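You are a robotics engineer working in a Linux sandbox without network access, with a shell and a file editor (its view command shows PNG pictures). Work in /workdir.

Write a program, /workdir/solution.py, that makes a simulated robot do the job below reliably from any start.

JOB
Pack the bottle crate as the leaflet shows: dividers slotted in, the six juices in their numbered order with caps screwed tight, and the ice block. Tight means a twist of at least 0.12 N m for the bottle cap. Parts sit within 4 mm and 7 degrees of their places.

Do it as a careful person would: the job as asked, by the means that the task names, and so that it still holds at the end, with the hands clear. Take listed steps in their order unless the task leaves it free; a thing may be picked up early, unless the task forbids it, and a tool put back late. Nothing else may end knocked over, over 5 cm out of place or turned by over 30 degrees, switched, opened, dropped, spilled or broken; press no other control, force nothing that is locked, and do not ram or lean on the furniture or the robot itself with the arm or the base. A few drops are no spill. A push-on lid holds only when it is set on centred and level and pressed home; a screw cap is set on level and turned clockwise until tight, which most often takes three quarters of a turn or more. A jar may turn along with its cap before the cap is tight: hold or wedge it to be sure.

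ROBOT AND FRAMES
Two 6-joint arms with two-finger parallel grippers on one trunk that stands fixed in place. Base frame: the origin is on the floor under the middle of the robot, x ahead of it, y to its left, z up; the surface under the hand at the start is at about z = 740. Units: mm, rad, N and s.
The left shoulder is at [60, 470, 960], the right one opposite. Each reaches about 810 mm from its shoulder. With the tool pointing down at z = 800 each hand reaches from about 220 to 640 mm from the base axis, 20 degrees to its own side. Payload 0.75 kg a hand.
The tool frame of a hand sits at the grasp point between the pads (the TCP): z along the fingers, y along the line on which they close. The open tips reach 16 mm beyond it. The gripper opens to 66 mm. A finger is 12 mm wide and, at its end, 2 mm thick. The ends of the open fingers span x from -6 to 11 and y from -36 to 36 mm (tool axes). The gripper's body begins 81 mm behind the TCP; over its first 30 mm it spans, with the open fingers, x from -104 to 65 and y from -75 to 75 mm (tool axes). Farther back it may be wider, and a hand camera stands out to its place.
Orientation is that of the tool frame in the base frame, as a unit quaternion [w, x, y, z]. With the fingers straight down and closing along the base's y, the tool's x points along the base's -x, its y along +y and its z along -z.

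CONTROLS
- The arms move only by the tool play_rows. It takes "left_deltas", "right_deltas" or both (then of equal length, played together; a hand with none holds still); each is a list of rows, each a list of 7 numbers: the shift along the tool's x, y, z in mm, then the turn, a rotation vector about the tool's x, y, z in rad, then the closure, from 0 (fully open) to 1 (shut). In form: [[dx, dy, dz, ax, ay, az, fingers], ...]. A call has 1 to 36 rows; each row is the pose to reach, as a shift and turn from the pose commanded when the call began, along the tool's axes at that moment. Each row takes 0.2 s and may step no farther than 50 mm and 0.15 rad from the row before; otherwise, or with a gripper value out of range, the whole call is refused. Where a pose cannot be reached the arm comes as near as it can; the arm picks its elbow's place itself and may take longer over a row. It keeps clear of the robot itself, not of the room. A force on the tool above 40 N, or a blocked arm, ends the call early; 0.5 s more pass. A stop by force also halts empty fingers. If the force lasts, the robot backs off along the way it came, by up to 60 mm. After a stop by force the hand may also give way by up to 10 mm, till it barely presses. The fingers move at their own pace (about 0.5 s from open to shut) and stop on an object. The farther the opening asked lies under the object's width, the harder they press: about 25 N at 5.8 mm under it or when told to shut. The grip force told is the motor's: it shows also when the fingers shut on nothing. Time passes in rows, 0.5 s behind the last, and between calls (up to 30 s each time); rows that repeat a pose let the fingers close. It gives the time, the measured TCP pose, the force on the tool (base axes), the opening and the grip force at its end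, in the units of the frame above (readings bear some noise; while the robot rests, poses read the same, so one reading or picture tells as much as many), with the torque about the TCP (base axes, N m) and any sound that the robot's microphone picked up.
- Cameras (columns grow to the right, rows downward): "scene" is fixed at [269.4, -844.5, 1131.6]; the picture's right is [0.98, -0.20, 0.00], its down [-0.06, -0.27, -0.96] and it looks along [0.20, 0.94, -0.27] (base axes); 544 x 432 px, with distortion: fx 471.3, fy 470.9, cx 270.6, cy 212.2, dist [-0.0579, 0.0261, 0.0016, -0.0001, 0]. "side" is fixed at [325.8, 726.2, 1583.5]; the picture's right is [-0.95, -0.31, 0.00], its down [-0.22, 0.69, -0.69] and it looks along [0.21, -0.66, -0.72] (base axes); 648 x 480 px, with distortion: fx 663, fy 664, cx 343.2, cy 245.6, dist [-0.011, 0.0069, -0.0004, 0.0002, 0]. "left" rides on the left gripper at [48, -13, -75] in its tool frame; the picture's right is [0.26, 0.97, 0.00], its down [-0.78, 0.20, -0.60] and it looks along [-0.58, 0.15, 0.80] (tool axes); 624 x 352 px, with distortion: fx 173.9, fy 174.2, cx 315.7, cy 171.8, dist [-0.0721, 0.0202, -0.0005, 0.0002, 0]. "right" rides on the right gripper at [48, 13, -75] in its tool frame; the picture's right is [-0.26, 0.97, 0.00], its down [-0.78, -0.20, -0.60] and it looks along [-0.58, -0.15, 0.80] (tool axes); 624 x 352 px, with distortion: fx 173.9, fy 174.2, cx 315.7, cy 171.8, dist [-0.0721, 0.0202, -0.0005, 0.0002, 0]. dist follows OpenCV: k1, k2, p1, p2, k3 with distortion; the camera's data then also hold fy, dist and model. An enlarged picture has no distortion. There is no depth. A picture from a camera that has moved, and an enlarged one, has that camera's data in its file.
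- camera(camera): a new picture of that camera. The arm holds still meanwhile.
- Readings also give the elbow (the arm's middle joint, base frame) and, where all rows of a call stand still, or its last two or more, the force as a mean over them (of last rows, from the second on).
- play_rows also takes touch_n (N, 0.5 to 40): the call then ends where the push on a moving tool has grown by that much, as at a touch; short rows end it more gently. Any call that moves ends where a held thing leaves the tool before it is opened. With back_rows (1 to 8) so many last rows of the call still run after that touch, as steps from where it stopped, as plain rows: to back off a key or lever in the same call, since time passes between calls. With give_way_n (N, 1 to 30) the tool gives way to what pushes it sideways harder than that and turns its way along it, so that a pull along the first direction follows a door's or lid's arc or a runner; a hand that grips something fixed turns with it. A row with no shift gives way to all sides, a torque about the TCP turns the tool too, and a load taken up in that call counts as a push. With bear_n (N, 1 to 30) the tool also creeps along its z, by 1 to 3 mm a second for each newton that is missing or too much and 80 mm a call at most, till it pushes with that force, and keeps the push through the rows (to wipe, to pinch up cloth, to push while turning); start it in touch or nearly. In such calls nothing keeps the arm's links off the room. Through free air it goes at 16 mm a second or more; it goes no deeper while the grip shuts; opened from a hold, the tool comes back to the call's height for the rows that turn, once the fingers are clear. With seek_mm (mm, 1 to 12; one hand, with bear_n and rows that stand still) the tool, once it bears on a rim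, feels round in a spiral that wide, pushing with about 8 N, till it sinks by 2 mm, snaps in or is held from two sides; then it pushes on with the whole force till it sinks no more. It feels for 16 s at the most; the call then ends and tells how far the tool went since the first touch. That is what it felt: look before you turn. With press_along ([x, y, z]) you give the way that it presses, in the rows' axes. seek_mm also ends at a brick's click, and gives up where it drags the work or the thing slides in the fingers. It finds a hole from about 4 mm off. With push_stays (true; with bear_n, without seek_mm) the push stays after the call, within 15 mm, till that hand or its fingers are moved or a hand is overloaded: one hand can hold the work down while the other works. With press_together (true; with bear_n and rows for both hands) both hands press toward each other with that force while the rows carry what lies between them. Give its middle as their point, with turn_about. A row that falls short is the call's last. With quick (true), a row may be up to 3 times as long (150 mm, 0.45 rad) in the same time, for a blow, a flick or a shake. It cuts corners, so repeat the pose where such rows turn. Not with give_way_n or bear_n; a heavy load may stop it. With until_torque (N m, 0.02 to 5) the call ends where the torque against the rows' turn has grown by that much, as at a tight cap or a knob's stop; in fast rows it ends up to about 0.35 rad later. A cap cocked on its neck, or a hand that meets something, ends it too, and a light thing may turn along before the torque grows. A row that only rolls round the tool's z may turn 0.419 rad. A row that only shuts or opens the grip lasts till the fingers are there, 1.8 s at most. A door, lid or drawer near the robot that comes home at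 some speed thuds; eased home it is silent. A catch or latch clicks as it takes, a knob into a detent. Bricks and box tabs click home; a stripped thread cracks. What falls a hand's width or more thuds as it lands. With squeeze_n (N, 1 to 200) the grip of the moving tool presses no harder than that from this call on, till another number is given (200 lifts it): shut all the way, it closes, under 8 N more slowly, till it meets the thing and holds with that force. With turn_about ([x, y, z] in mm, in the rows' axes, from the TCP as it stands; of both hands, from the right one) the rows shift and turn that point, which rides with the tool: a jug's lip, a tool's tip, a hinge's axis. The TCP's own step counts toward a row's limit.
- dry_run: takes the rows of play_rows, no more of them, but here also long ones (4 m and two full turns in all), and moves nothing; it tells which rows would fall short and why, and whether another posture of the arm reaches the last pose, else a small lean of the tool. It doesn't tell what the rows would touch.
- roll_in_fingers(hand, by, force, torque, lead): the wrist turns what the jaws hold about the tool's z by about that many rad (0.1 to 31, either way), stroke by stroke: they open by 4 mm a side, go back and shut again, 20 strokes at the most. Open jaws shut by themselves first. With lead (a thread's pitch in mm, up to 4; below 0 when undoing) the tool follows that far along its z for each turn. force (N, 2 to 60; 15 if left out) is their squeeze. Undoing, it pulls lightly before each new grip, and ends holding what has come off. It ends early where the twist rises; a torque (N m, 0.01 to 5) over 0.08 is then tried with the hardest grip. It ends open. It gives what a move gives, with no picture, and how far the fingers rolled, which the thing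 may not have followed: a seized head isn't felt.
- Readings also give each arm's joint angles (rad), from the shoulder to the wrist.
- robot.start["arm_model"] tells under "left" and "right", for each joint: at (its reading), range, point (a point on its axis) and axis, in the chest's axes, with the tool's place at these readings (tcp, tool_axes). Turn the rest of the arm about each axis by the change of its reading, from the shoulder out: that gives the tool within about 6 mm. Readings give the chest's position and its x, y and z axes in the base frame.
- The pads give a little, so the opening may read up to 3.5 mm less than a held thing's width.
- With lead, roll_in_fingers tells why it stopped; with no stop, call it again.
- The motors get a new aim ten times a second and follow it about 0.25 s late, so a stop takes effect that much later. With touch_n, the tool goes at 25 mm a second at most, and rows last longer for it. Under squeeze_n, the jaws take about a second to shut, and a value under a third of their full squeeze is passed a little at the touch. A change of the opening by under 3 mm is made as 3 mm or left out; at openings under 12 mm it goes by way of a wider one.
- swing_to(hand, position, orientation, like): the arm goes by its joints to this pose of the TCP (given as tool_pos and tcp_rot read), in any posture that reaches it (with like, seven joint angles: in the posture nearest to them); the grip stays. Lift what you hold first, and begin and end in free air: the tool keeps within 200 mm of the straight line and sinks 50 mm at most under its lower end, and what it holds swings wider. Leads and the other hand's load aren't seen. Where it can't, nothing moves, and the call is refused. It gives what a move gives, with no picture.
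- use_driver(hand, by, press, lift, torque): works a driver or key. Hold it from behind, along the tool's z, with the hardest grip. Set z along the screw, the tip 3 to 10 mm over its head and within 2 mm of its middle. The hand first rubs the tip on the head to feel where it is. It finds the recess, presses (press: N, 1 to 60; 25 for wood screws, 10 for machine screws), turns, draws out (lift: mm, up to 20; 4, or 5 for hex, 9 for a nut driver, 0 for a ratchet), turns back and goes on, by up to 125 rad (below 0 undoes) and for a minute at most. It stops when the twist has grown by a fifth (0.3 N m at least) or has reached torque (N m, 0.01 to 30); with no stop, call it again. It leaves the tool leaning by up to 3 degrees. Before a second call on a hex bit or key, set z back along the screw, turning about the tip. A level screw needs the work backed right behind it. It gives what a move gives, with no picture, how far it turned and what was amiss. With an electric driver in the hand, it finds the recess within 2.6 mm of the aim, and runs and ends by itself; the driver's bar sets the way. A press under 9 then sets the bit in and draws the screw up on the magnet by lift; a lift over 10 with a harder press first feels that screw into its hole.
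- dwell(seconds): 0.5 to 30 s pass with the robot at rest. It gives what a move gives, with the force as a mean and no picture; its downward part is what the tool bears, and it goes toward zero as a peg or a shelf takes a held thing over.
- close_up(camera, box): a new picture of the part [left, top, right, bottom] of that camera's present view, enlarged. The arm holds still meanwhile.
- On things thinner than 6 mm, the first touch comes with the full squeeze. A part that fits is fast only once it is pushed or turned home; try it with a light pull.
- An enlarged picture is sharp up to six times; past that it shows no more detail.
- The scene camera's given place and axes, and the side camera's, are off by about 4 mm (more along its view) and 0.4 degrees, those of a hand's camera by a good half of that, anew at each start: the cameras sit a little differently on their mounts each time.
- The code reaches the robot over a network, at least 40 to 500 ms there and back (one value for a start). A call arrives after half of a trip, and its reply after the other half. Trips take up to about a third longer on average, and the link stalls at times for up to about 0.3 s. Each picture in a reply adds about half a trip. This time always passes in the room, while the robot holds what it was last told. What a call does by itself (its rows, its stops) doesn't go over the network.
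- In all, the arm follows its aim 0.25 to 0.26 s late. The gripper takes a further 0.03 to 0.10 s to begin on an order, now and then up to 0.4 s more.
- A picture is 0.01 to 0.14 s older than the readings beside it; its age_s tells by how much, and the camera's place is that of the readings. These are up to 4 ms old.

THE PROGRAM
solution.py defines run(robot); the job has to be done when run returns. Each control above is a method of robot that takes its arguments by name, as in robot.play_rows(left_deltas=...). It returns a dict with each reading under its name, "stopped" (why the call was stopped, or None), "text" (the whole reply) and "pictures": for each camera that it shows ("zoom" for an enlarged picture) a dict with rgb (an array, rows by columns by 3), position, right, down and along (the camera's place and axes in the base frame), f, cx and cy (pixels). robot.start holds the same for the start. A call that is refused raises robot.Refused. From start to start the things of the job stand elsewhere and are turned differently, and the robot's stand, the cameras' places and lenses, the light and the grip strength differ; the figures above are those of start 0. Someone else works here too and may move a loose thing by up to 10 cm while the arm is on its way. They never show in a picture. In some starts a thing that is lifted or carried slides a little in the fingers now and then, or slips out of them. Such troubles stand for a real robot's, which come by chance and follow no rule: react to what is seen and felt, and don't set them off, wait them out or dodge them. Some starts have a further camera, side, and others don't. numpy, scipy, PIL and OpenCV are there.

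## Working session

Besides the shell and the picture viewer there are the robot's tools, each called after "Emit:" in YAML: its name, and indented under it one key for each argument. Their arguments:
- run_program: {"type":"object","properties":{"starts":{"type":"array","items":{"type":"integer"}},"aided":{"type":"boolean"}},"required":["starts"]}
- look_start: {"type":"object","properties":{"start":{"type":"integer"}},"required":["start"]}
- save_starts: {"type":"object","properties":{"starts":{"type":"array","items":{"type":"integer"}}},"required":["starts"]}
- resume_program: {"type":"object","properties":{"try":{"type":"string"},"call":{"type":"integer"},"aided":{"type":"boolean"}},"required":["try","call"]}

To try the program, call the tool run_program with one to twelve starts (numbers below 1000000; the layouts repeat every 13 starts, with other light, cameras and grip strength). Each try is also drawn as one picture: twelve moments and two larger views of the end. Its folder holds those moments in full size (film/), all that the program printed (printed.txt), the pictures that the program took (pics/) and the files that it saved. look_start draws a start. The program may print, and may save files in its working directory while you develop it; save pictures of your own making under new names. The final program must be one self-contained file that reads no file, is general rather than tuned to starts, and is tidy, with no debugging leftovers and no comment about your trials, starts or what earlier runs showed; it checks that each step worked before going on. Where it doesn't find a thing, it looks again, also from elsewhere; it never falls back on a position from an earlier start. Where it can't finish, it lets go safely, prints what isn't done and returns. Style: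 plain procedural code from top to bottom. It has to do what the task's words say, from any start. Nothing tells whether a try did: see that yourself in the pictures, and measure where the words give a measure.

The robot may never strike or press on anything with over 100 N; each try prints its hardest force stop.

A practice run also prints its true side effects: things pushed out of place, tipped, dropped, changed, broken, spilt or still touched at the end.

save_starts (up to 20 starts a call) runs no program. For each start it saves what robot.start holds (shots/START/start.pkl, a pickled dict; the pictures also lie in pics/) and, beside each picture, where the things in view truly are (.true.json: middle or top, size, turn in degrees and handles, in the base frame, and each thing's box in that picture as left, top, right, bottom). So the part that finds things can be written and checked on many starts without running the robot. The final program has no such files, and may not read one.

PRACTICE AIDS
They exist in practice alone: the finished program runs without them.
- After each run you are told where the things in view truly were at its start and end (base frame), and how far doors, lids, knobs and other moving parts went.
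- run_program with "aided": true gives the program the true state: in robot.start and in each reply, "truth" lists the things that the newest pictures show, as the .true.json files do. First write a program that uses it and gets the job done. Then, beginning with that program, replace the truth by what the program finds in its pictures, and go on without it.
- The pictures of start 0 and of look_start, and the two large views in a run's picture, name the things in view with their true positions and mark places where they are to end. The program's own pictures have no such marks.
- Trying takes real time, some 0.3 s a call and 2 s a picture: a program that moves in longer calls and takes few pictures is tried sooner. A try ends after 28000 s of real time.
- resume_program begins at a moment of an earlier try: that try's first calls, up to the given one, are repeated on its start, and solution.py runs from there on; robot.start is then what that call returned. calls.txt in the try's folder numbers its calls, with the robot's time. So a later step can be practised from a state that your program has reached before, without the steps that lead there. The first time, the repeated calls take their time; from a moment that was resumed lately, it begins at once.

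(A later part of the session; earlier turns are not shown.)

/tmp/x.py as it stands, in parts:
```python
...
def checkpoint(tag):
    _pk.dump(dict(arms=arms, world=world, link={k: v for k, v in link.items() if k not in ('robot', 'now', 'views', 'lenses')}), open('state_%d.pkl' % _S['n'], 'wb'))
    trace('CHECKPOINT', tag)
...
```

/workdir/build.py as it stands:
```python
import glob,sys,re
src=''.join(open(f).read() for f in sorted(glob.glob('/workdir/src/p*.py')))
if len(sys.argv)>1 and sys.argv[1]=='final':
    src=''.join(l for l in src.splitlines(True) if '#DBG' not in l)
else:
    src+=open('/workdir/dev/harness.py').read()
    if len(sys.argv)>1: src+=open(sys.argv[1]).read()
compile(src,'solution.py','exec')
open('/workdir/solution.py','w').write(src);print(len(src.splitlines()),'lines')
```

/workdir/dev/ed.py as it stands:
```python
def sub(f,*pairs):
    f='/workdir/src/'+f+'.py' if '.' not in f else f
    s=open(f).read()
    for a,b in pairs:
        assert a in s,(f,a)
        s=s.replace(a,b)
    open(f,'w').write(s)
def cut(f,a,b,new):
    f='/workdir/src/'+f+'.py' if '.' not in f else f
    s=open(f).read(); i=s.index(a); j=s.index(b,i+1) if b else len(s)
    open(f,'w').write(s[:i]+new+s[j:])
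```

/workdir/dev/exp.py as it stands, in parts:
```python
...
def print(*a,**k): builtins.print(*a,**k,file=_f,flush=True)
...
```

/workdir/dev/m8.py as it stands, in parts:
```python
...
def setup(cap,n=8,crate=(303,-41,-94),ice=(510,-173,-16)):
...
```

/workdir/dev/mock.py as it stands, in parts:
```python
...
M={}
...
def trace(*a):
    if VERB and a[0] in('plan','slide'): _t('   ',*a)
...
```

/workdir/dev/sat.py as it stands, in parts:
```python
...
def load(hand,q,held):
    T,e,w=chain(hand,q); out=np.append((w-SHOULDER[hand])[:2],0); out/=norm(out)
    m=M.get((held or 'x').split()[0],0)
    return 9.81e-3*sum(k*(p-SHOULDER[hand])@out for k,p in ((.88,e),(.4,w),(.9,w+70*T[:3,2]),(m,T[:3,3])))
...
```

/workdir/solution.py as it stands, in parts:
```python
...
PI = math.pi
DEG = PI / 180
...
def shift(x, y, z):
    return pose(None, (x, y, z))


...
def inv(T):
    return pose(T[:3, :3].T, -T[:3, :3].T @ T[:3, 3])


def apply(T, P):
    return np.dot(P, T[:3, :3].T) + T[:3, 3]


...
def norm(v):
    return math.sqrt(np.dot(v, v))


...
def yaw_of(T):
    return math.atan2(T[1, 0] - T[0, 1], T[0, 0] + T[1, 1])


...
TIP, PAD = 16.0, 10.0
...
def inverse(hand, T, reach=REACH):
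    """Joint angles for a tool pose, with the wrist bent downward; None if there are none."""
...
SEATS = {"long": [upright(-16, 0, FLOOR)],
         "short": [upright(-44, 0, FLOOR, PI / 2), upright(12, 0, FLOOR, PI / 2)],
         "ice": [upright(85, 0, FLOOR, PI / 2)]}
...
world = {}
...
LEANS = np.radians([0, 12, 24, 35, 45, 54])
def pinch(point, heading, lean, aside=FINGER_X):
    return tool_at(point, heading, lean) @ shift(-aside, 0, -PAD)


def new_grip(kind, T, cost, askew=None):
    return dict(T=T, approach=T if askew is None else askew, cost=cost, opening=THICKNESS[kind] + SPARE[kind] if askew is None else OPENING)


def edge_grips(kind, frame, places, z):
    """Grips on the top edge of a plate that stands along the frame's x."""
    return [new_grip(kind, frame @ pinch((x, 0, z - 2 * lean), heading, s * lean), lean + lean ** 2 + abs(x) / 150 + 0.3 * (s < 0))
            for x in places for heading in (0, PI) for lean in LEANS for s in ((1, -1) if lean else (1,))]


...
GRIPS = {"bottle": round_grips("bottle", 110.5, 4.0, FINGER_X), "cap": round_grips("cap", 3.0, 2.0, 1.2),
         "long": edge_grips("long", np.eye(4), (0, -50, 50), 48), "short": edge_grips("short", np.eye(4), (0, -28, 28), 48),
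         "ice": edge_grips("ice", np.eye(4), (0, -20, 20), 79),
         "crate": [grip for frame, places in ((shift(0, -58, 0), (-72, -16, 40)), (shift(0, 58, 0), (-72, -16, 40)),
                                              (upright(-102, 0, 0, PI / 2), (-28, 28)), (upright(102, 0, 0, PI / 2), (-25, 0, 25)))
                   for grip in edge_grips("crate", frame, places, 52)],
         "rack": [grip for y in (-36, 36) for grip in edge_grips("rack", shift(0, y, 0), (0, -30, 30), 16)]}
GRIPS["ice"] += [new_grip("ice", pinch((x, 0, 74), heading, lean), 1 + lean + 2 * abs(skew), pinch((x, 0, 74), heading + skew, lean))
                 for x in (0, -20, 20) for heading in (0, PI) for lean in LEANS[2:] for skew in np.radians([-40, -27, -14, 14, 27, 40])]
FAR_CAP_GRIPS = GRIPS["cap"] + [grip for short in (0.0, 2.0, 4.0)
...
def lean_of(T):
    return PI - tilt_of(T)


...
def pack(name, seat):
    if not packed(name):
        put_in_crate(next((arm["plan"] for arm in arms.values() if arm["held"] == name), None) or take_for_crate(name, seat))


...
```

View /workdir/m.png

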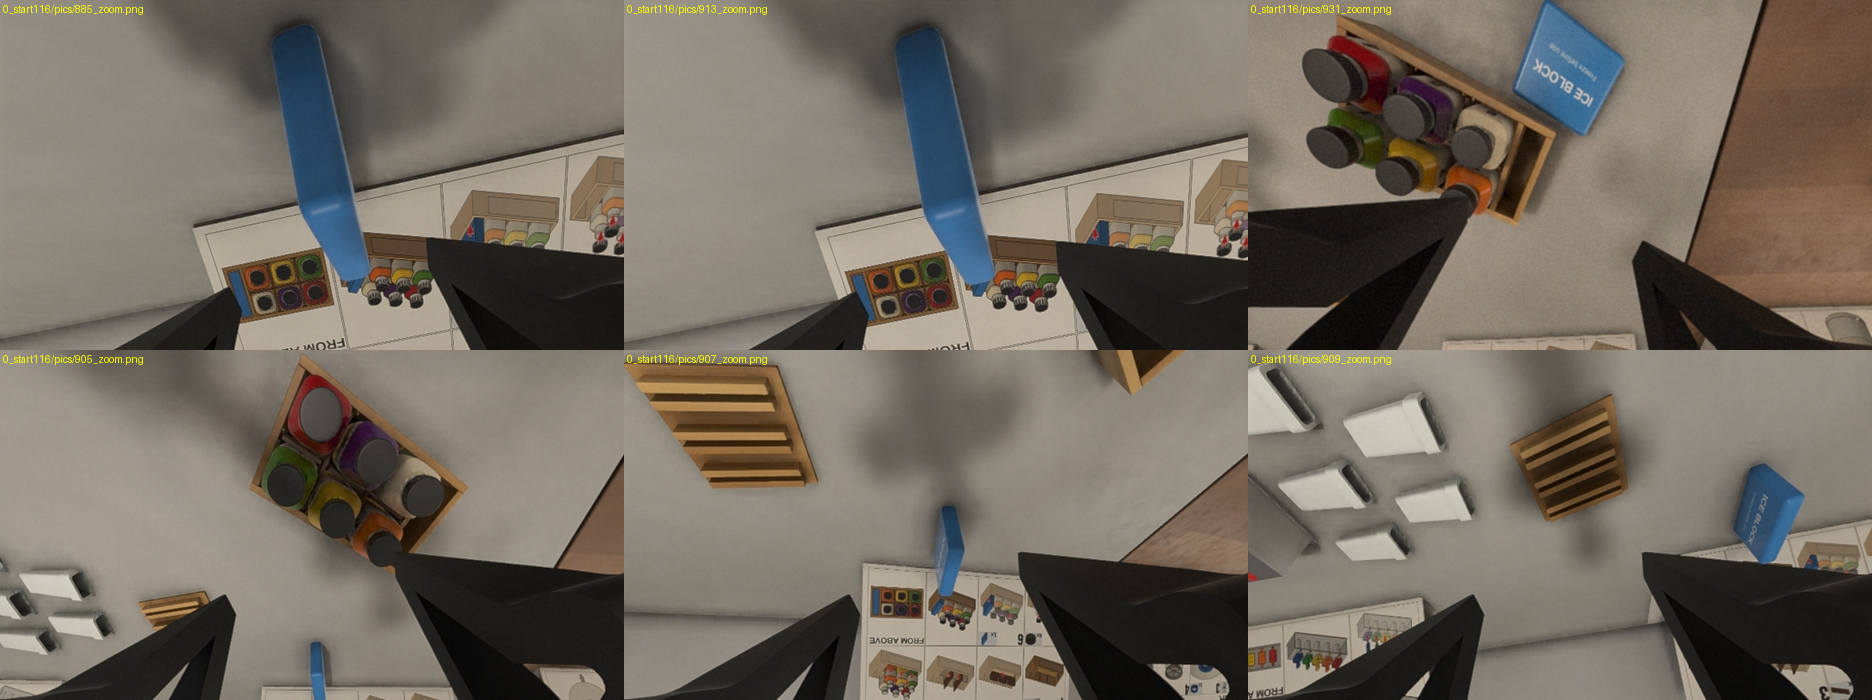

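```bash
cd /workdir && nproc && grep -n "^CARRY\|^RISE" solution.py && cat > dev/m11.py <<'E'
exec(open('/workdir/dev/m8.py').read().rsplit("if __name__=='__main__':",1)[0])
CASES=[(12,(338,-36,62),(663,-64,8)),(3,(362,-48,-77),(644,-52,-93)),(4,(331,-14,-114),(506,-176,104)),(6,(304,-40,-98),(690,-344,-163)),
(7,(313,1,-89),(675,262,79)),(8,(303,-41,-94),(510,-173,-16)),(9,(346,-12,-69),(655,164,-77)),(10,(371,-43,118),(775,401,27)),(11,(303,-60,90),(631,-48,-159)),
(0,(341,-40,-66),(375,202,69)),(1,(348,-62,173),(581,-64,-1))]
_pick=pick
def pick(plan):
    g=plan['grip'];T=world[plan['name']]['T']@g['approach'];q=inverse(plan['hand'],T,np.inf);pad=apply(g['T'],(0,0,PAD))
    OUT.append('%s%s lean %.0f skew %.0f x %.0f z %.0f q1 %.2f draw %.0f drop %.0f'%(plan['name'],plan['hand'][0].upper(),lean_of(T)/DEG,yaw_of(g['approach']@inv(g['T']))/DEG,pad[0],pad[2],q[1],norm(plan['draw']),plan['drop']))
    _pick(plan)
for n,c,i in CASES:
    OUT=[];setup((655,-47),n,c,i)
    world['cap 2'].update(base='bottle 5',seat=shift(0,0,115),T=world['bottle 5']['T']@shift(0,0,115),tight=True)
    try: pack('ice',SEATS['ice'][0]); r='ok'
    except Trouble as e: r='FAIL %s'%e
    print(n,r,' | '.join(OUT),M['log'],flush=True)
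E
python3 dev/m11.py > /tmp/before.txt & sleep 3; cat > /tmp/e.py <<'E'
exec(open('dev/ed.py').read())
sub('pb_grip',
('def edge_grips(kind, frame, places, z):','def edge_grips(kind, frame, places, z, cost=0.0):'),
('    return [new_grip(kind, frame @ pinch((x, 0, z - 2 * lean), heading, s * lean), lean + lean ** 2 + abs(x) / 150 + 0.3 * (s < 0))',
 '    return [new_grip(kind, frame @ pinch((x, 0, z - 2 * lean), heading, s * lean), cost + lean + lean ** 2 + abs(x) / 150 + 0.3 * (s < 0))'),
('"ice": edge_grips("ice", np.eye(4), (0, -20, 20), 79),',
 '"ice": [grip for places, z, cost in (((0,), 74, 0.0), ((0,), 79, 0.05), ((-10, 10), 79, 0.6), ((-20, 20), 79, 1.2))\n                 for grip in edge_grips("ice", np.eye(4), places, z, cost)],'),
('1 + lean + 2 * abs(skew), pinch((x, 0, 74), heading + skew, lean))','1 + lean + 2 * abs(skew) + abs(x) / 16,\n                          pinch((x, 0, 74), heading + skew, lean))'),
('for x in (0, -20, 20) for heading in (0, PI) for lean in LEANS[2:] for skew in np.radians([-40, -27, -14, 14, 27, 40])]',
 'for x in (0, -10, 10, -20, 20) for heading in (0, PI) for lean in LEANS[2:] for skew in np.radians([-40, -27, -14, 14, 27, 40])]'))
E
python3 /tmp/e.py; python3 dev/m11.py > /tmp/after.txt; wait; cat /tmp/before.txt; echo; cat /tmp/after.txt
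```

```text
2
745:CARRY = 55.0
1944:RISE = {"long": RIM + 8, "short": RIM + 8, "bottle": 138.0, "ice": 142.0, "cap": 142.0}
12 ok iceR lean 45 skew 0 x -18 z 80 q1 1.08 draw 30 drop 0 | iceL lean 0 skew 0 x -3 z 79 q1 0.34 draw 0 drop 15 []
3 ok iceR lean 54 skew -14 x 18 z 76 q1 1.15 draw 30 drop 0 | iceR lean 0 skew 0 x 3 z 79 q1 0.57 draw 0 drop 15 []
4 ok iceR lean 0 skew 0 x 3 z 79 q1 0.78 draw 0 drop 15 []
6 ok iceR lean 24 skew 0 x -23 z 79 q1 1.01 draw 10 drop 36 []
7 ok iceL lean 35 skew 27 x 18 z 76 q1 1.11 draw 10 drop 0 | iceR lean 0 skew 0 x 3 z 79 q1 0.31 draw 0 drop 15 []
8 ok iceR lean 0 skew 0 x 3 z 79 q1 0.80 draw 0 drop 15 []
9 ok iceL lean 35 skew 0 x -18 z 79 q1 1.10 draw 20 drop 0 | iceR lean 35 skew 0 x -22 z 79 q1 1.08 draw 10 drop 33 []
10 ok iceL lean 45 skew 0 x -18 z 80 q1 1.10 draw 30 drop 0 | iceL lean 0 skew 0 x 3 z 79 q1 0.70 draw 0 drop 15 []
11 ok iceR lean 35 skew 0 x 18 z 79 q1 1.03 draw 20 drop 0 | iceL lean 0 skew 0 x 3 z 79 q1 0.69 draw 0 drop 15 []
0 ok iceR lean 45 skew -27 x -18 z 76 q1 1.14 draw 50 drop 0 | iceR lean 0 skew 0 x 3 z 79 q1 0.68 draw 0 drop 15 []
1 ok iceR lean 35 skew 0 x 22 z 79 q1 1.08 draw 20 drop 33 []

12 ok iceR lean 45 skew 0 x -8 z 80 q1 1.14 draw 30 drop 0 | iceL lean 0 skew 0 x -3 z 79 q1 0.34 draw 0 drop 15 []
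3 ok iceR lean 45 skew -27 x -2 z 76 q1 1.13 draw 30 drop 0 | iceR lean 0 skew 0 x -3 z 79 q1 0.57 draw 0 drop 15 []
4 ok iceR lean 0 skew 0 x 3 z 79 q1 0.78 draw 0 drop 15 []
6 ok iceR lean 24 skew 0 x -13 z 79 q1 0.96 draw 0 drop 33 []
7 ok iceL lean 45 skew 27 x -2 z 76 q1 1.07 draw 10 drop 0 | iceR lean 0 skew 0 x 3 z 79 q1 0.31 draw 0 drop 15 ["HIT let_go left -0.5 ['cap 4']"]
8 ok iceR lean 0 skew 0 x 3 z 79 q1 0.80 draw 0 drop 15 []
9 ok iceL lean 45 skew 0 x -8 z 80 q1 1.07 draw 10 drop 0 | iceR lean 0 skew 0 x -3 z 79 q1 0.27 draw 0 drop 15 ["HIT let_go left -0.9 ['cap 4']"]
10 ok iceL lean 54 skew 0 x 2 z 75 q1 1.15 draw 30 drop 0 | iceL lean 0 skew 0 x 3 z 79 q1 0.70 draw 0 drop 15 []
11 ok iceR lean 45 skew 0 x -2 z 75 q1 1.03 draw 20 drop 0 | iceL lean 0 skew 0 x 3 z 79 q1 0.69 draw 0 drop 15 []
0 ok iceR lean 54 skew -14 x 12 z 76 q1 1.17 draw 60 drop 0 | iceR lean 0 skew 0 x 3 z 79 q1 0.68 draw 0 drop 15 []
1 ok iceR lean 35 skew 0 x 22 z 79 q1 1.08 draw 20 drop 33 []
```

```bash
cd /workdir && python3 build.py final && sed -n 1520,1566p solution.py && awk 'length>150' solution.py | wc -l; grep -c "DBG\|trace(\|checkpoint(" solution.py; cp solution.py final_061.py; python3 -c "
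import importlib.util as u
s=u.spec_from_file_location('s','solution.py');m=u.module_from_spec(s);s.loader.exec_module(m);print(len(m.GRIPS['ice']))"; (python3 dev/mock.py 2 | head -1 | cut -c1-260) & python3 dev/mock.py 5 | head -1 | cut -c1-260; wait
```

```text
2537 lines
LEANS = np.radians([0, 12, 24, 35, 45, 54])


def pinch(point, heading, lean, aside=FINGER_X):
    return tool_at(point, heading, lean) @ shift(-aside, 0, -PAD)


def new_grip(kind, T, cost, askew=None):
    return dict(T=T, approach=T if askew is None else askew, cost=cost, opening=THICKNESS[kind] + SPARE[kind] if askew is None else OPENING)


def edge_grips(kind, frame, places, z, cost=0.0):
    """Grips on the top edge of a plate that stands along the frame's x."""
    return [new_grip(kind, frame @ pinch((x, 0, z - 2 * lean), heading, s * lean), cost + lean + lean ** 2 + abs(x) / 150 + 0.3 * (s < 0))
            for x in places for heading in (0, PI) for lean in LEANS for s in ((1, -1) if lean else (1,))]


def round_grips(kind, tips, ahead, aside, leans=LEANS, cost=0.0):
    """Grips from all sides that have the lowest corner of the fingertips at this height."""
    return [new_grip(kind, pose(rot_z(heading)) @ pinch((ahead * math.sin(lean), 0, tips + 6 * math.cos(lean) + 8 * math.sin(lean)), 0, lean,
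                                                      FINGER_X if lean else aside), cost + lean + lean ** 2)
            for heading in np.radians(np.arange(0, 360, 15)) for lean in leans]


GRIPS = {"bottle": round_grips("bottle", 110.5, 4.0, FINGER_X), "cap": round_grips("cap", 3.0, 2.0, 1.2),
         "long": edge_grips("long", np.eye(4), (0, -50, 50), 48), "short": edge_grips("short", np.eye(4), (0, -28, 28), 48),
         "ice": [grip for places, z, cost in (((0,), 74, 0.0), ((0,), 79, 0.05), ((-10, 10), 79, 0.6), ((-20, 20), 79, 1.2))
                 for grip in edge_grips("ice", np.eye(4), places, z, cost)],
         "crate": [grip for frame, places in ((shift(0, -58, 0), (-72, -16, 40)), (shift(0, 58, 0), (-72, -16, 40)),
                                              (upright(-102, 0, 0, PI / 2), (-28, 28)), (upright(102, 0, 0, PI / 2), (-25, 0, 25)))
                   for grip in edge_grips("crate", frame, places, 52)],
         "rack": [grip for y in (-36, 36) for grip in edge_grips("rack", shift(0, y, 0), (0, -30, 30), 16)]}
GRIPS["ice"] += [new_grip("ice", pinch((x, 0, 74), heading, lean), 1 + lean + 2 * abs(skew) + abs(x) / 16,
                          pinch((x, 0, 74), heading + skew, lean))
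                 for x in (0, -10, 10, -20, 20) for heading in (0, PI) for lean in LEANS[2:] for skew in np.radians([-40, -27, -14, 14, 27, 40])]
FAR_CAP_GRIPS = GRIPS["cap"] + [grip for short in (0.0, 2.0, 4.0)
                                for grip in round_grips("cap", 3.5, -short, 0, np.radians([45, 48, 51]), 0.5 + short)]


def allow_full_stretch():
    """Let the plans go to the ends of the joints' ranges and take caps with the very tips of the fingers."""
    Q_HIGH[1], Q_LOW[4] = 1.205, 0.12
    GRIPS["cap"] = FAR_CAP_GRIPS


def lean_of(T):
    return PI - tilt_of(T)
0
0
372
2 ok cpu 69 sim 882 crate (360,-40,-35) rack 9/0 24 b1L0 c5R0 crateR0 saR0 longR0 sbR0 saR0 b1L12 b2L24 b3L35 b4L35 b5L12 b6L45 b6L24 c5R0 c2R0 c6R0 c3R0 c1R0 c4R12 c4R0 iceR54 iceR0 rackR0 {'HIT carry right -1.0 []': 2}
5 ok cpu 74 sim 883 crate (320,-60,-92) rack 38/-24 22 b5L0 c3R12 crateL0 c4R24 saR12 longR12 sbR12 saR0 b1L35 b2L12 b3L24 b4L12 b5L24 b6L35 c4R0 c5R0 c6R0 c3L0 c2R0 c1R0 iceR54 iceR0 {}
Exception ignored on flushing sys.stdout:
BrokenPipeError: [Errno 32] Broken pipe
```

Emit:
run_program:
  starts: [119,120,121,122]

```text
start 119: the program ran to its end; ended at 1736 s after 1090 calls; force stops 0; side effects: none; picture: runs/061_start119/film.png
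truly, at the start (base frame, mm): bottle crate middle [536.0, -14.0, 773.0], turned -95.0 degrees; long divider middle [697.0, -311.0, 775.0], turned -85.0 degrees; short divider middle [626.0, -318.0, 775.0], turned -85.0 degrees; short divider middle [662.0, -314.0, 775.0], turned -85.0 degrees; ice block middle [643.0, -13.0, 784.0], turned 93.0 degrees; juice bottle middle [398.0, 60.0, 804.0], turned -39.0 degrees; juice bottle middle [452.0, 237.0, 804.0], turned -104.0 degrees; juice bottle middle [272.0, 223.0, 804.0], turned -147.0 degrees; juice bottle middle [670.0, 170.0, 804.0], turned -76.0 degrees; juice bottle middle [550.0, 174.0, 804.0], turned 97.0 degrees; juice bottle middle [667.0, 91.0, 804.0], turned 104.0 degrees; bottle cap middle [507.0, -185.0, 748.0], turned -84.0 degrees; bottle cap middle [339.0, -266.0, 748.0], turned 26.0 degrees; bottle cap middle [423.0, -181.0, 748.0], turned -77.0 degrees; bottle cap middle [315.0, -148.0, 748.0], turned -50.0 degrees; bottle cap middle [362.0, -77.0, 748.0], turned -27.0 degrees
truly, at the end (base frame, mm): bottle crate middle [327.0, -60.0, 773.0], turned -82.0 degrees; long divider middle [324.0, -44.0, 775.0], turned -82.0 degrees; short divider middle [329.0, -72.0, 775.0], turned -172.0 degrees; short divider middle [320.0, -17.0, 775.0], turned -172.0 degrees; ice block middle [459.0, -206.0, 751.0], turned 94.0 degrees; juice bottle middle [290.0, 5.0, 810.0], turned -82.0 degrees; juice bottle middle [298.0, -47.0, 810.0], turned -172.0 degrees; juice bottle middle [303.0, -102.0, 810.0], turned -173.0 degrees; juice bottle middle [345.0, 13.0, 810.0], turned -82.0 degrees; juice bottle middle [352.0, -41.0, 810.0], turned 98.0 degrees; juice bottle middle [359.0, -97.0, 810.0], turned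 100.0 degrees; bottle cap middle [345.0, 13.0, 869.0], turned -7.0 degrees; bottle cap middle [303.0, -102.0, 869.0], turned 99.0 degrees; bottle cap middle [290.0, 5.0, 869.0], turned 81.0 degrees; bottle cap middle [298.0, -47.0, 869.0], turned 19.0 degrees; bottle cap middle [359.0, -97.0, 869.0], turned 71.0 degrees
Setback: the bottle 2 is not where it was last seen.
Setback: the right arm was held up on its way.
Setback: not found: ice.
Setback: not found: ice.
Setback: not found: ice.
Setback: not found: ice.
Not done: the ice is not in the crate; the rack is not back in its place.

start 120: the program ran to its end; ended at 1365 s after 891 calls; force stops 0; side effects: none; picture: runs/061_start120/film.png
truly, at the start (base frame, mm): bottle crate middle [539.0, -22.0, 773.0], turned -89.0 degrees; long divider middle [663.0, -258.0, 775.0], turned -99.0 degrees; short divider middle [592.0, -247.0, 775.0], turned -99.0 degrees; short divider middle [628.0, -253.0, 775.0], turned -99.0 degrees; ice block middle [644.0, -52.0, 784.0], turned -93.0 degrees; juice bottle middle [680.0, 184.0, 804.0], turned -82.0 degrees; juice bottle middle [376.0, 173.0, 804.0], turned 26.0 degrees; juice bottle middle [583.0, 214.0, 804.0], turned 118.0 degrees; juice bottle middle [472.0, 156.0, 804.0], turned -16.0 degrees; juice bottle middle [400.0, 64.0, 804.0], turned 75.0 degrees; juice bottle middle [385.0, 281.0, 804.0], turned 16.0 degrees; bottle cap middle [273.0, -57.0, 748.0], turned -177.0 degrees; bottle cap middle [410.0, -287.0, 748.0], turned -170.0 degrees; bottle cap middle [370.0, -225.0, 748.0], turned -93.0 degrees; bottle cap middle [320.0, 21.0, 748.0], turned 106.0 degrees; bottle cap middle [431.0, -54.0, 748.0], turned -41.0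 degrees
truly, at the end (base frame, mm): bottle crate middle [369.0, -43.0, 773.0], turned -75.0 degrees; long divider middle [365.0, -28.0, 775.0], turned -75.0 degrees; short divider middle [372.0, -54.0, 775.0], turned -165.0 degrees; short divider middle [358.0, -1.0, 775.0], turned -165.0 degrees; ice block middle [391.0, -126.0, 790.0], turned -164.0 degrees; juice bottle middle [324.0, 20.0, 810.0], turned -74.0 degrees; juice bottle middle [338.0, -35.0, 810.0], turned 15.0 degrees; juice bottle middle [353.0, -89.0, 810.0], turned 106.0 degrees; juice bottle middle [379.0, 32.0, 810.0], turned 15.0 degrees; juice bottle middle [392.0, -19.0, 810.0], turned 104.0 degrees; juice bottle middle [408.0, -74.0, 810.0], turned 15.0 degrees; bottle cap middle [338.0, -35.0, 869.0], turned -70.0 degrees; bottle cap middle [392.0, -19.0, 869.0], turned -83.0 degrees; bottle cap middle [408.0, -74.0, 869.0], turned -25.0 degrees; bottle cap middle [353.0, -89.0, 869.0], turned 169.0 degrees; bottle cap middle [324.0, 20.0, 869.0], turned 39.0 degrees
The crate is packed.

start 121: the program ran to its end; ended at 1399 s after 950 calls; force stops 0; side effects: none; picture: runs/061_start121/film.png
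truly, at the start (base frame, mm): bottle crate middle [571.0, 6.0, 773.0], turned -173.0 degrees; long divider middle [679.0, -211.0, 775.0], turned -78.0 degrees; short divider middle [609.0, -227.0, 775.0], turned -78.0 degrees; short divider middle [644.0, -219.0, 775.0], turned -78.0 degrees; ice block middle [506.0, -176.0, 784.0], turned 104.0 degrees; juice bottle middle [588.0, 250.0, 804.0], turned -10.0 degrees; juice bottle middle [319.0, 339.0, 804.0], turned 64.0 degrees; juice bottle middle [314.0, 214.0, 804.0], turned -43.0 degrees; juice bottle middle [608.0, 326.0, 804.0], turned 64.0 degrees; juice bottle middle [689.0, 284.0, 804.0], turned -158.0 degrees; juice bottle middle [466.0, 273.0, 804.0], turned 71.0 degrees; bottle cap middle [678.0, 142.0, 748.0], turned 128.0 degrees; bottle cap middle [341.0, -198.0, 748.0], turned 162.0 degrees; bottle cap middle [387.0, -73.0, 748.0], turned 13.0 degrees; bottle cap middle [410.0, 169.0, 748.0], turned -71.0 degrees; bottle cap middle [499.0, 157.0, 748.0], turned 91.0 degrees
truly, at the end (base frame, mm): bottle crate middle [326.0, -19.0, 773.0], turned -114.0 degrees; long divider middle [333.0, -5.0, 775.0], turned -114.0 degrees; short divider middle [321.0, -31.0, 775.0], turned -24.0 degrees; short divider middle [344.0, 21.0, 775.0], turned -24.0 degrees; ice block middle [290.0, -97.0, 790.0], turned -25.0 degrees; juice bottle middle [329.0, 57.0, 810.0], turned -25.0 degrees; juice bottle middle [307.0, 9.0, 810.0], turned 66.0 degrees; juice bottle middle [284.0, -45.0, 810.0], turned -21.0 degrees; juice bottle middle [379.0, 34.0, 810.0], turned 66.0 degrees; juice bottle middle [358.0, -18.0, 810.0], turned 156.0 degrees; juice bottle middle [335.0, -68.0, 810.0], turned 66.0 degrees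; bottle cap middle [284.0, -45.0, 869.0], turned 115.0 degrees; bottle cap middle [307.0, 9.0, 869.0], turned -115.0 degrees; bottle cap middle [335.0, -68.0, 869.0], turned 83.0 degrees; bottle cap middle [329.0, 57.0, 869.0], turned -30.0 degrees; bottle cap middle [379.0, 34.0, 869.0], turned 137.0 degrees
Setback: the cap 6 is not where it was last seen.
The crate is packed.

start 122: the program ran to its end; ended at 1387 s after 876 calls; force stops 0; side effects: none; picture: runs/061_start122/film.png
truly, at the start (base frame, mm): bottle crate middle [522.0, 42.0, 773.0], turned -92.0 degrees; long divider middle [661.0, -187.0, 775.0], turned -89.0 degrees; short divider middle [589.0, -188.0, 775.0], turned -89.0 degrees; short divider middle [625.0, -187.0, 775.0], turned -89.0 degrees; ice block middle [672.0, -39.0, 784.0], turned 173.0 degrees; juice bottle middle [720.0, 348.0, 804.0], turned 112.0 degrees; juice bottle middle [569.0, 281.0, 804.0], turned -80.0 degrees; juice bottle middle [367.0, 150.0, 804.0], turned -117.0 degrees; juice bottle middle [475.0, 275.0, 804.0], turned 83.0 degrees; juice bottle middle [401.0, 50.0, 804.0], turned 61.0 degrees; juice bottle middle [375.0, 235.0, 804.0], turned -98.0 degrees; bottle cap middle [515.0, -135.0, 748.0], turned -8.0 degrees; bottle cap middle [528.0, -197.0, 748.0], turned 126.0 degrees; bottle cap middle [330.0, 19.0, 748.0], turned 86.0 degrees; bottle cap middle [249.0, -192.0, 748.0], turned -15.0 degrees; bottle cap middle [464.0, -258.0, 748.0], turned 132.0 degrees
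truly, at the end (base frame, mm): bottle crate middle [356.0, -37.0, 773.0], turned -77.0 degrees; long divider middle [352.0, -21.0, 775.0], turned -77.0 degrees; short divider middle [358.0, -49.0, 775.0], turned -167.0 degrees; short divider middle [345.0, 7.0, 775.0], turned -167.0 degrees; ice block middle [375.0, -120.0, 790.0], turned -167.0 degrees; juice bottle middle [312.0, 25.0, 810.0], turned 103.0 degrees; juice bottle middle [325.0, -28.0, 810.0], turned -78.0 degrees; juice bottle middle [337.0, -82.0, 810.0], turned -167.0 degrees; juice bottle middle [366.0, 39.0, 810.0], turned 103.0 degrees; juice bottle middle [381.0, -14.0, 810.0], turned 14.0 degrees; juice bottle middle [393.0, -68.0, 810.0], turned -77.0 degrees; bottle cap middle [325.0, -28.0, 869.0], turned 66.0 degrees; bottle cap middle [312.0, 25.0, 869.0], turned -131.0 degrees; bottle cap middle [366.0, 39.0, 869.0], turned -170.0 degrees; bottle cap middle [337.0, -82.0, 869.0], turned -62.0 degrees; bottle cap middle [393.0, -68.0, 869.0], turned -143.0 degrees
The crate is packed.
```

```bash
cd /workdir; ls runs/061_start119/film; grep -n swing runs/061_start119/calls.txt; n=$(grep swing runs/061_start119/calls.txt | tail -2 | head -1 | cut -d' ' -f1); sed -n "$((n-16)),$((n+12))p" runs/061_start119/calls.txt | tr '\n' '|'; echo; sed -n 1461,1484p solution.py; python3 - <<'E'
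import glob,json,re
fs=sorted(glob.glob('/workdir/runs/061_start119/pics/*_zoom.json'),key=lambda f:int(re.findall(r'/(\d+)_zoom',f)[0]))
for f in fs[-112:-90]: print(f.split('/')[-1],json.load(open(f))['position'])
E
```

```text
00_0s.png
01_45s.png
02_128s.png
03_188s.png
04_288s.png
05_407s.png
06_626s.png
07_859s.png
08_1063s.png
09_1241s.png
10_1526s.png
11_1736s.png
1:1 0.9 s swing_to
11:11 10.2 s swing_to
223:223 404.0 s swing_to
227:227 412.9 s swing_to
883:883 1365.6 s swing_to
896:896 1384.0 s swing_to
867 1342.3 s close_up|868 1343.7 s play_rows|869 1344.8 s play_rows|870 1345.7 s play_rows|871 1347.2 s play_rows|872 1348.6 s play_rows|873 1352.8 s play_rows|874 1355.3 s play_rows|875 1355.5 s close_up|876 1357.0 s play_rows|877 1358.4 s play_rows|878 1359.3 s play_rows|879 1360.2 s play_rows|880 1361.3 s play_rows|881 1362.8 s play_rows|882 1364.7 s play_rows|883 1365.6 s swing_to|884 1366.4 s play_rows|885 1368.3 s play_rows|886 1370.0 s play_rows|887 1371.3 s play_rows|888 1376.1 s play_rows|889 1376.2 s close_up|890 1378.5 s play_rows|891 1378.7 s close_up|892 1380.7 s play_rows|893 1380.8 s close_up|894 1382.9 s play_rows|895 1383.1 s close_up|
def still_holds(hand):
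    return width(hand) > 0.5 * THICKNESS[world[arms[hand]["held"]]["kind"]] - 1


def measure_held(hand, over_crate=False, bottle=None):
    """See how the thing sits in the fingers and where the crate, and a bottle in it, lie under it."""
    arm = arms[hand]
    if not still_holds(hand):
        raise Trouble(f"the {arm['held']} slipped out of the fingers")
    points = apply(held_things()[0]["T"], THING_BALLS[held_things()[0]["kind"]][::3, :3])
    if bottle:
        points = np.vstack([points, apply(world[bottle]["T"], NECK_TOP[::2, :3])])
    views = look_into_crate(hand, held_things()[0], points) if over_crate else [fixed_view(hand, points, 10)]
    things = [fit_held(hand, views)] + ([fit_standing(views, bottle)] if bottle else [])
    if over_crate:
        refine_together(views, things)
    held, hold = things[0], views[0]["T"] @ inv(arm["mount"])
    if held["score"] < 0.8 * GOOD[held["kind"]]:
        return False
    arm["grip"] = inv(held["T"]) @ hold
    if bottle and things[1]["score"] > 0.8 * GOOD["bottle"]:
        world[bottle].update(T=things[1]["T"], seat=inv(world["crate"]["T"]) @ things[1]["T"])
    return True

814_zoom.json [332.2, 26.0, 964.5]
815_zoom.json [-73.4, 80.5, 972.8]
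848_zoom.json [244.3, -7.2, 1004.2]
849_zoom.json [-72.7, 81.3, 968.9]
851_zoom.json [466.4, -209.6, 897.4]
862_zoom.json [391.2, 33.2, 991.5]
863_zoom.json [-72.6, 81.0, 968.3]
866_zoom.json [389.4, 30.6, 979.0]
867_zoom.json [-72.6, 81.0, 968.3]
876_zoom.json [389.7, 31.5, 963.3]
877_zoom.json [-72.6, 81.0, 968.2]
911_zoom.json [298.5, -0.7, 1005.9]
912_zoom.json [281.0, 332.3, 1024.9]
914_zoom.json [555.0, -134.9, 889.1]
923_zoom.json [480.5, -291.4, 867.0]
931_zoom.json [481.7, -224.0, 970.8]
946_zoom.json [292.0, 90.9, 1128.3]
948_zoom.json [401.5, 183.4, 1062.4]
950_zoom.json [432.9, 327.5, 1094.5]
952_zoom.json [297.9, 312.1, 1131.7]
955_zoom.json [285.5, -88.7, 1139.6]
957_zoom.json [395.2, -182.8, 1064.9]
```

View /workdir/runs/061_start119/film.png

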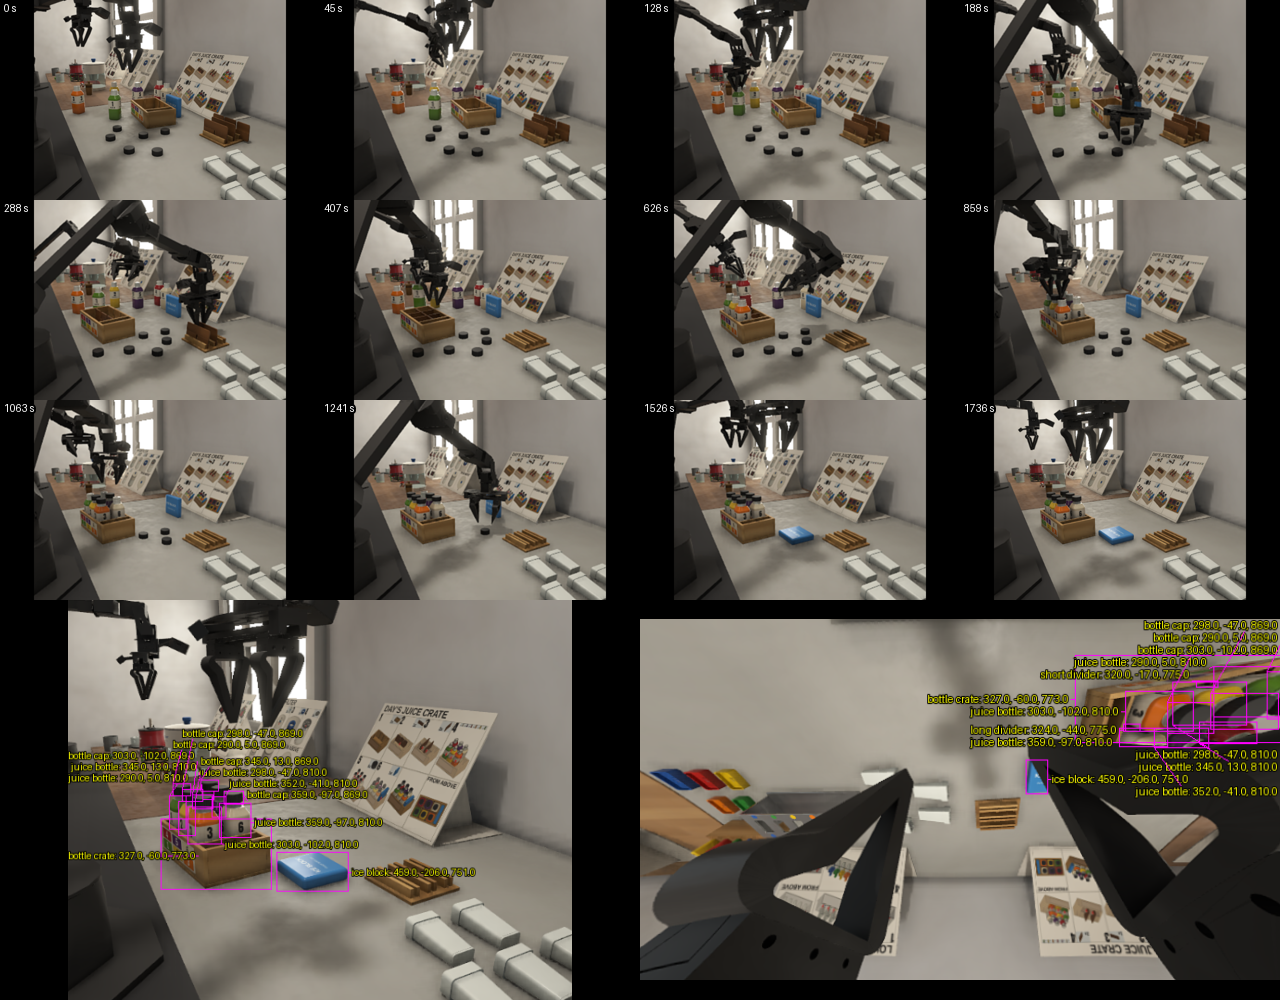

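```bash
cd /workdir && cmp solution.py runs/061_start122/solution.py && echo same; python3 - <<'E'
import numpy as np
R={113:((346,-12,-69),[(294,48,-159),(313,-6,20),(335,-59,-69),(348,66,111),(368,15,111),(388,-39,110)],(376,-92,21),[(341,3,-69),(351,-23,-159),(331,30,-159)]),
114:((371,-43,118),[(430,-91,-151),(405,-44,118),(376,6,118),(380,-119,30),(353,-70,-152),(326,-21,29)],(331,33,28),[(379,-57,-62),(365,-32,-152),(392,-82,-152)]),
115:((303,-60,90),[(330,-132,91),(332,-77,179),(330,-19,179),(274,-131,-90),(276,-75,-179),(276,-21,3)],(306,25,-1),[(303,-76,-91),(303,-49,180),(302,-104,-180)]),
117:((341,-40,-66),[(286,15,-155),(309,-37,-156),(332,-87,25),(336,36,-66),(358,-15,-65),(383,-64,-65)],(374,-120,24),[(334,-25,-66),(346,-52,-156),(323,1,-156)]),
118:((348,-62,173),[(425,-43,-6),(369,-35,84),(313,-31,173),(416,-97,174),(363,-93,-8),(307,-83,-98)],(264,-54,83),[(364,-64,173),(337,-61,-97),(392,-68,-97)]),
120:((369,-43,-75),[(324,20,-74),(338,-35,15),(353,-89,106),(379,32,15),(392,-19,104),(408,-74,15)],(391,-126,-164),[(365,-28,-75),(372,-54,-165),(358,-1,-165)]),
121:((326,-19,-114),[(329,57,-25),(307,9,66),(284,-45,-21),(379,34,66),(358,-18,156),(335,-68,66)],(290,-97,-25),[(333,-5,-114),(321,-31,-24),(344,21,-24)]),
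122:((356,-37,-77),[(312,25,103),(325,-28,-78),(337,-82,-167),(366,39,103),(381,-14,14),(393,-68,-77)],(375,-120,-167),[(352,-21,-77),(358,-49,-167),(345,7,-167)])}
P=[(-72+56*(n%3),-28+56*(n//3)) for n in range(6)]+[(85,0),(-16,0),(12,0),(-44,0)]
for s,(c,b,i,d) in R.items():
    a=np.radians(c[2]);M=np.array([[np.cos(a),np.sin(a)],[-np.sin(a),np.cos(a)]]);T=np.array(b+[i]+d,float)
    e=np.linalg.norm((T[:,:2]-c[:2])@M.T-P,axis=1);y=(T[:,2]-c[2]+45)%90-45
    print(s,'worst mm %.1f'%e.max(),'worst deg %.0f'%abs(y).max())
E
```

```text
same
113 worst mm 2.8 worst deg 1
114 worst mm 2.5 worst deg 2
115 worst mm 3.0 worst deg 3
117 worst mm 2.8 worst deg 1
118 worst mm 2.9 worst deg 1
120 worst mm 2.4 worst deg 1
121 worst mm 2.3 worst deg 3
122 worst mm 1.9 worst deg 1
```

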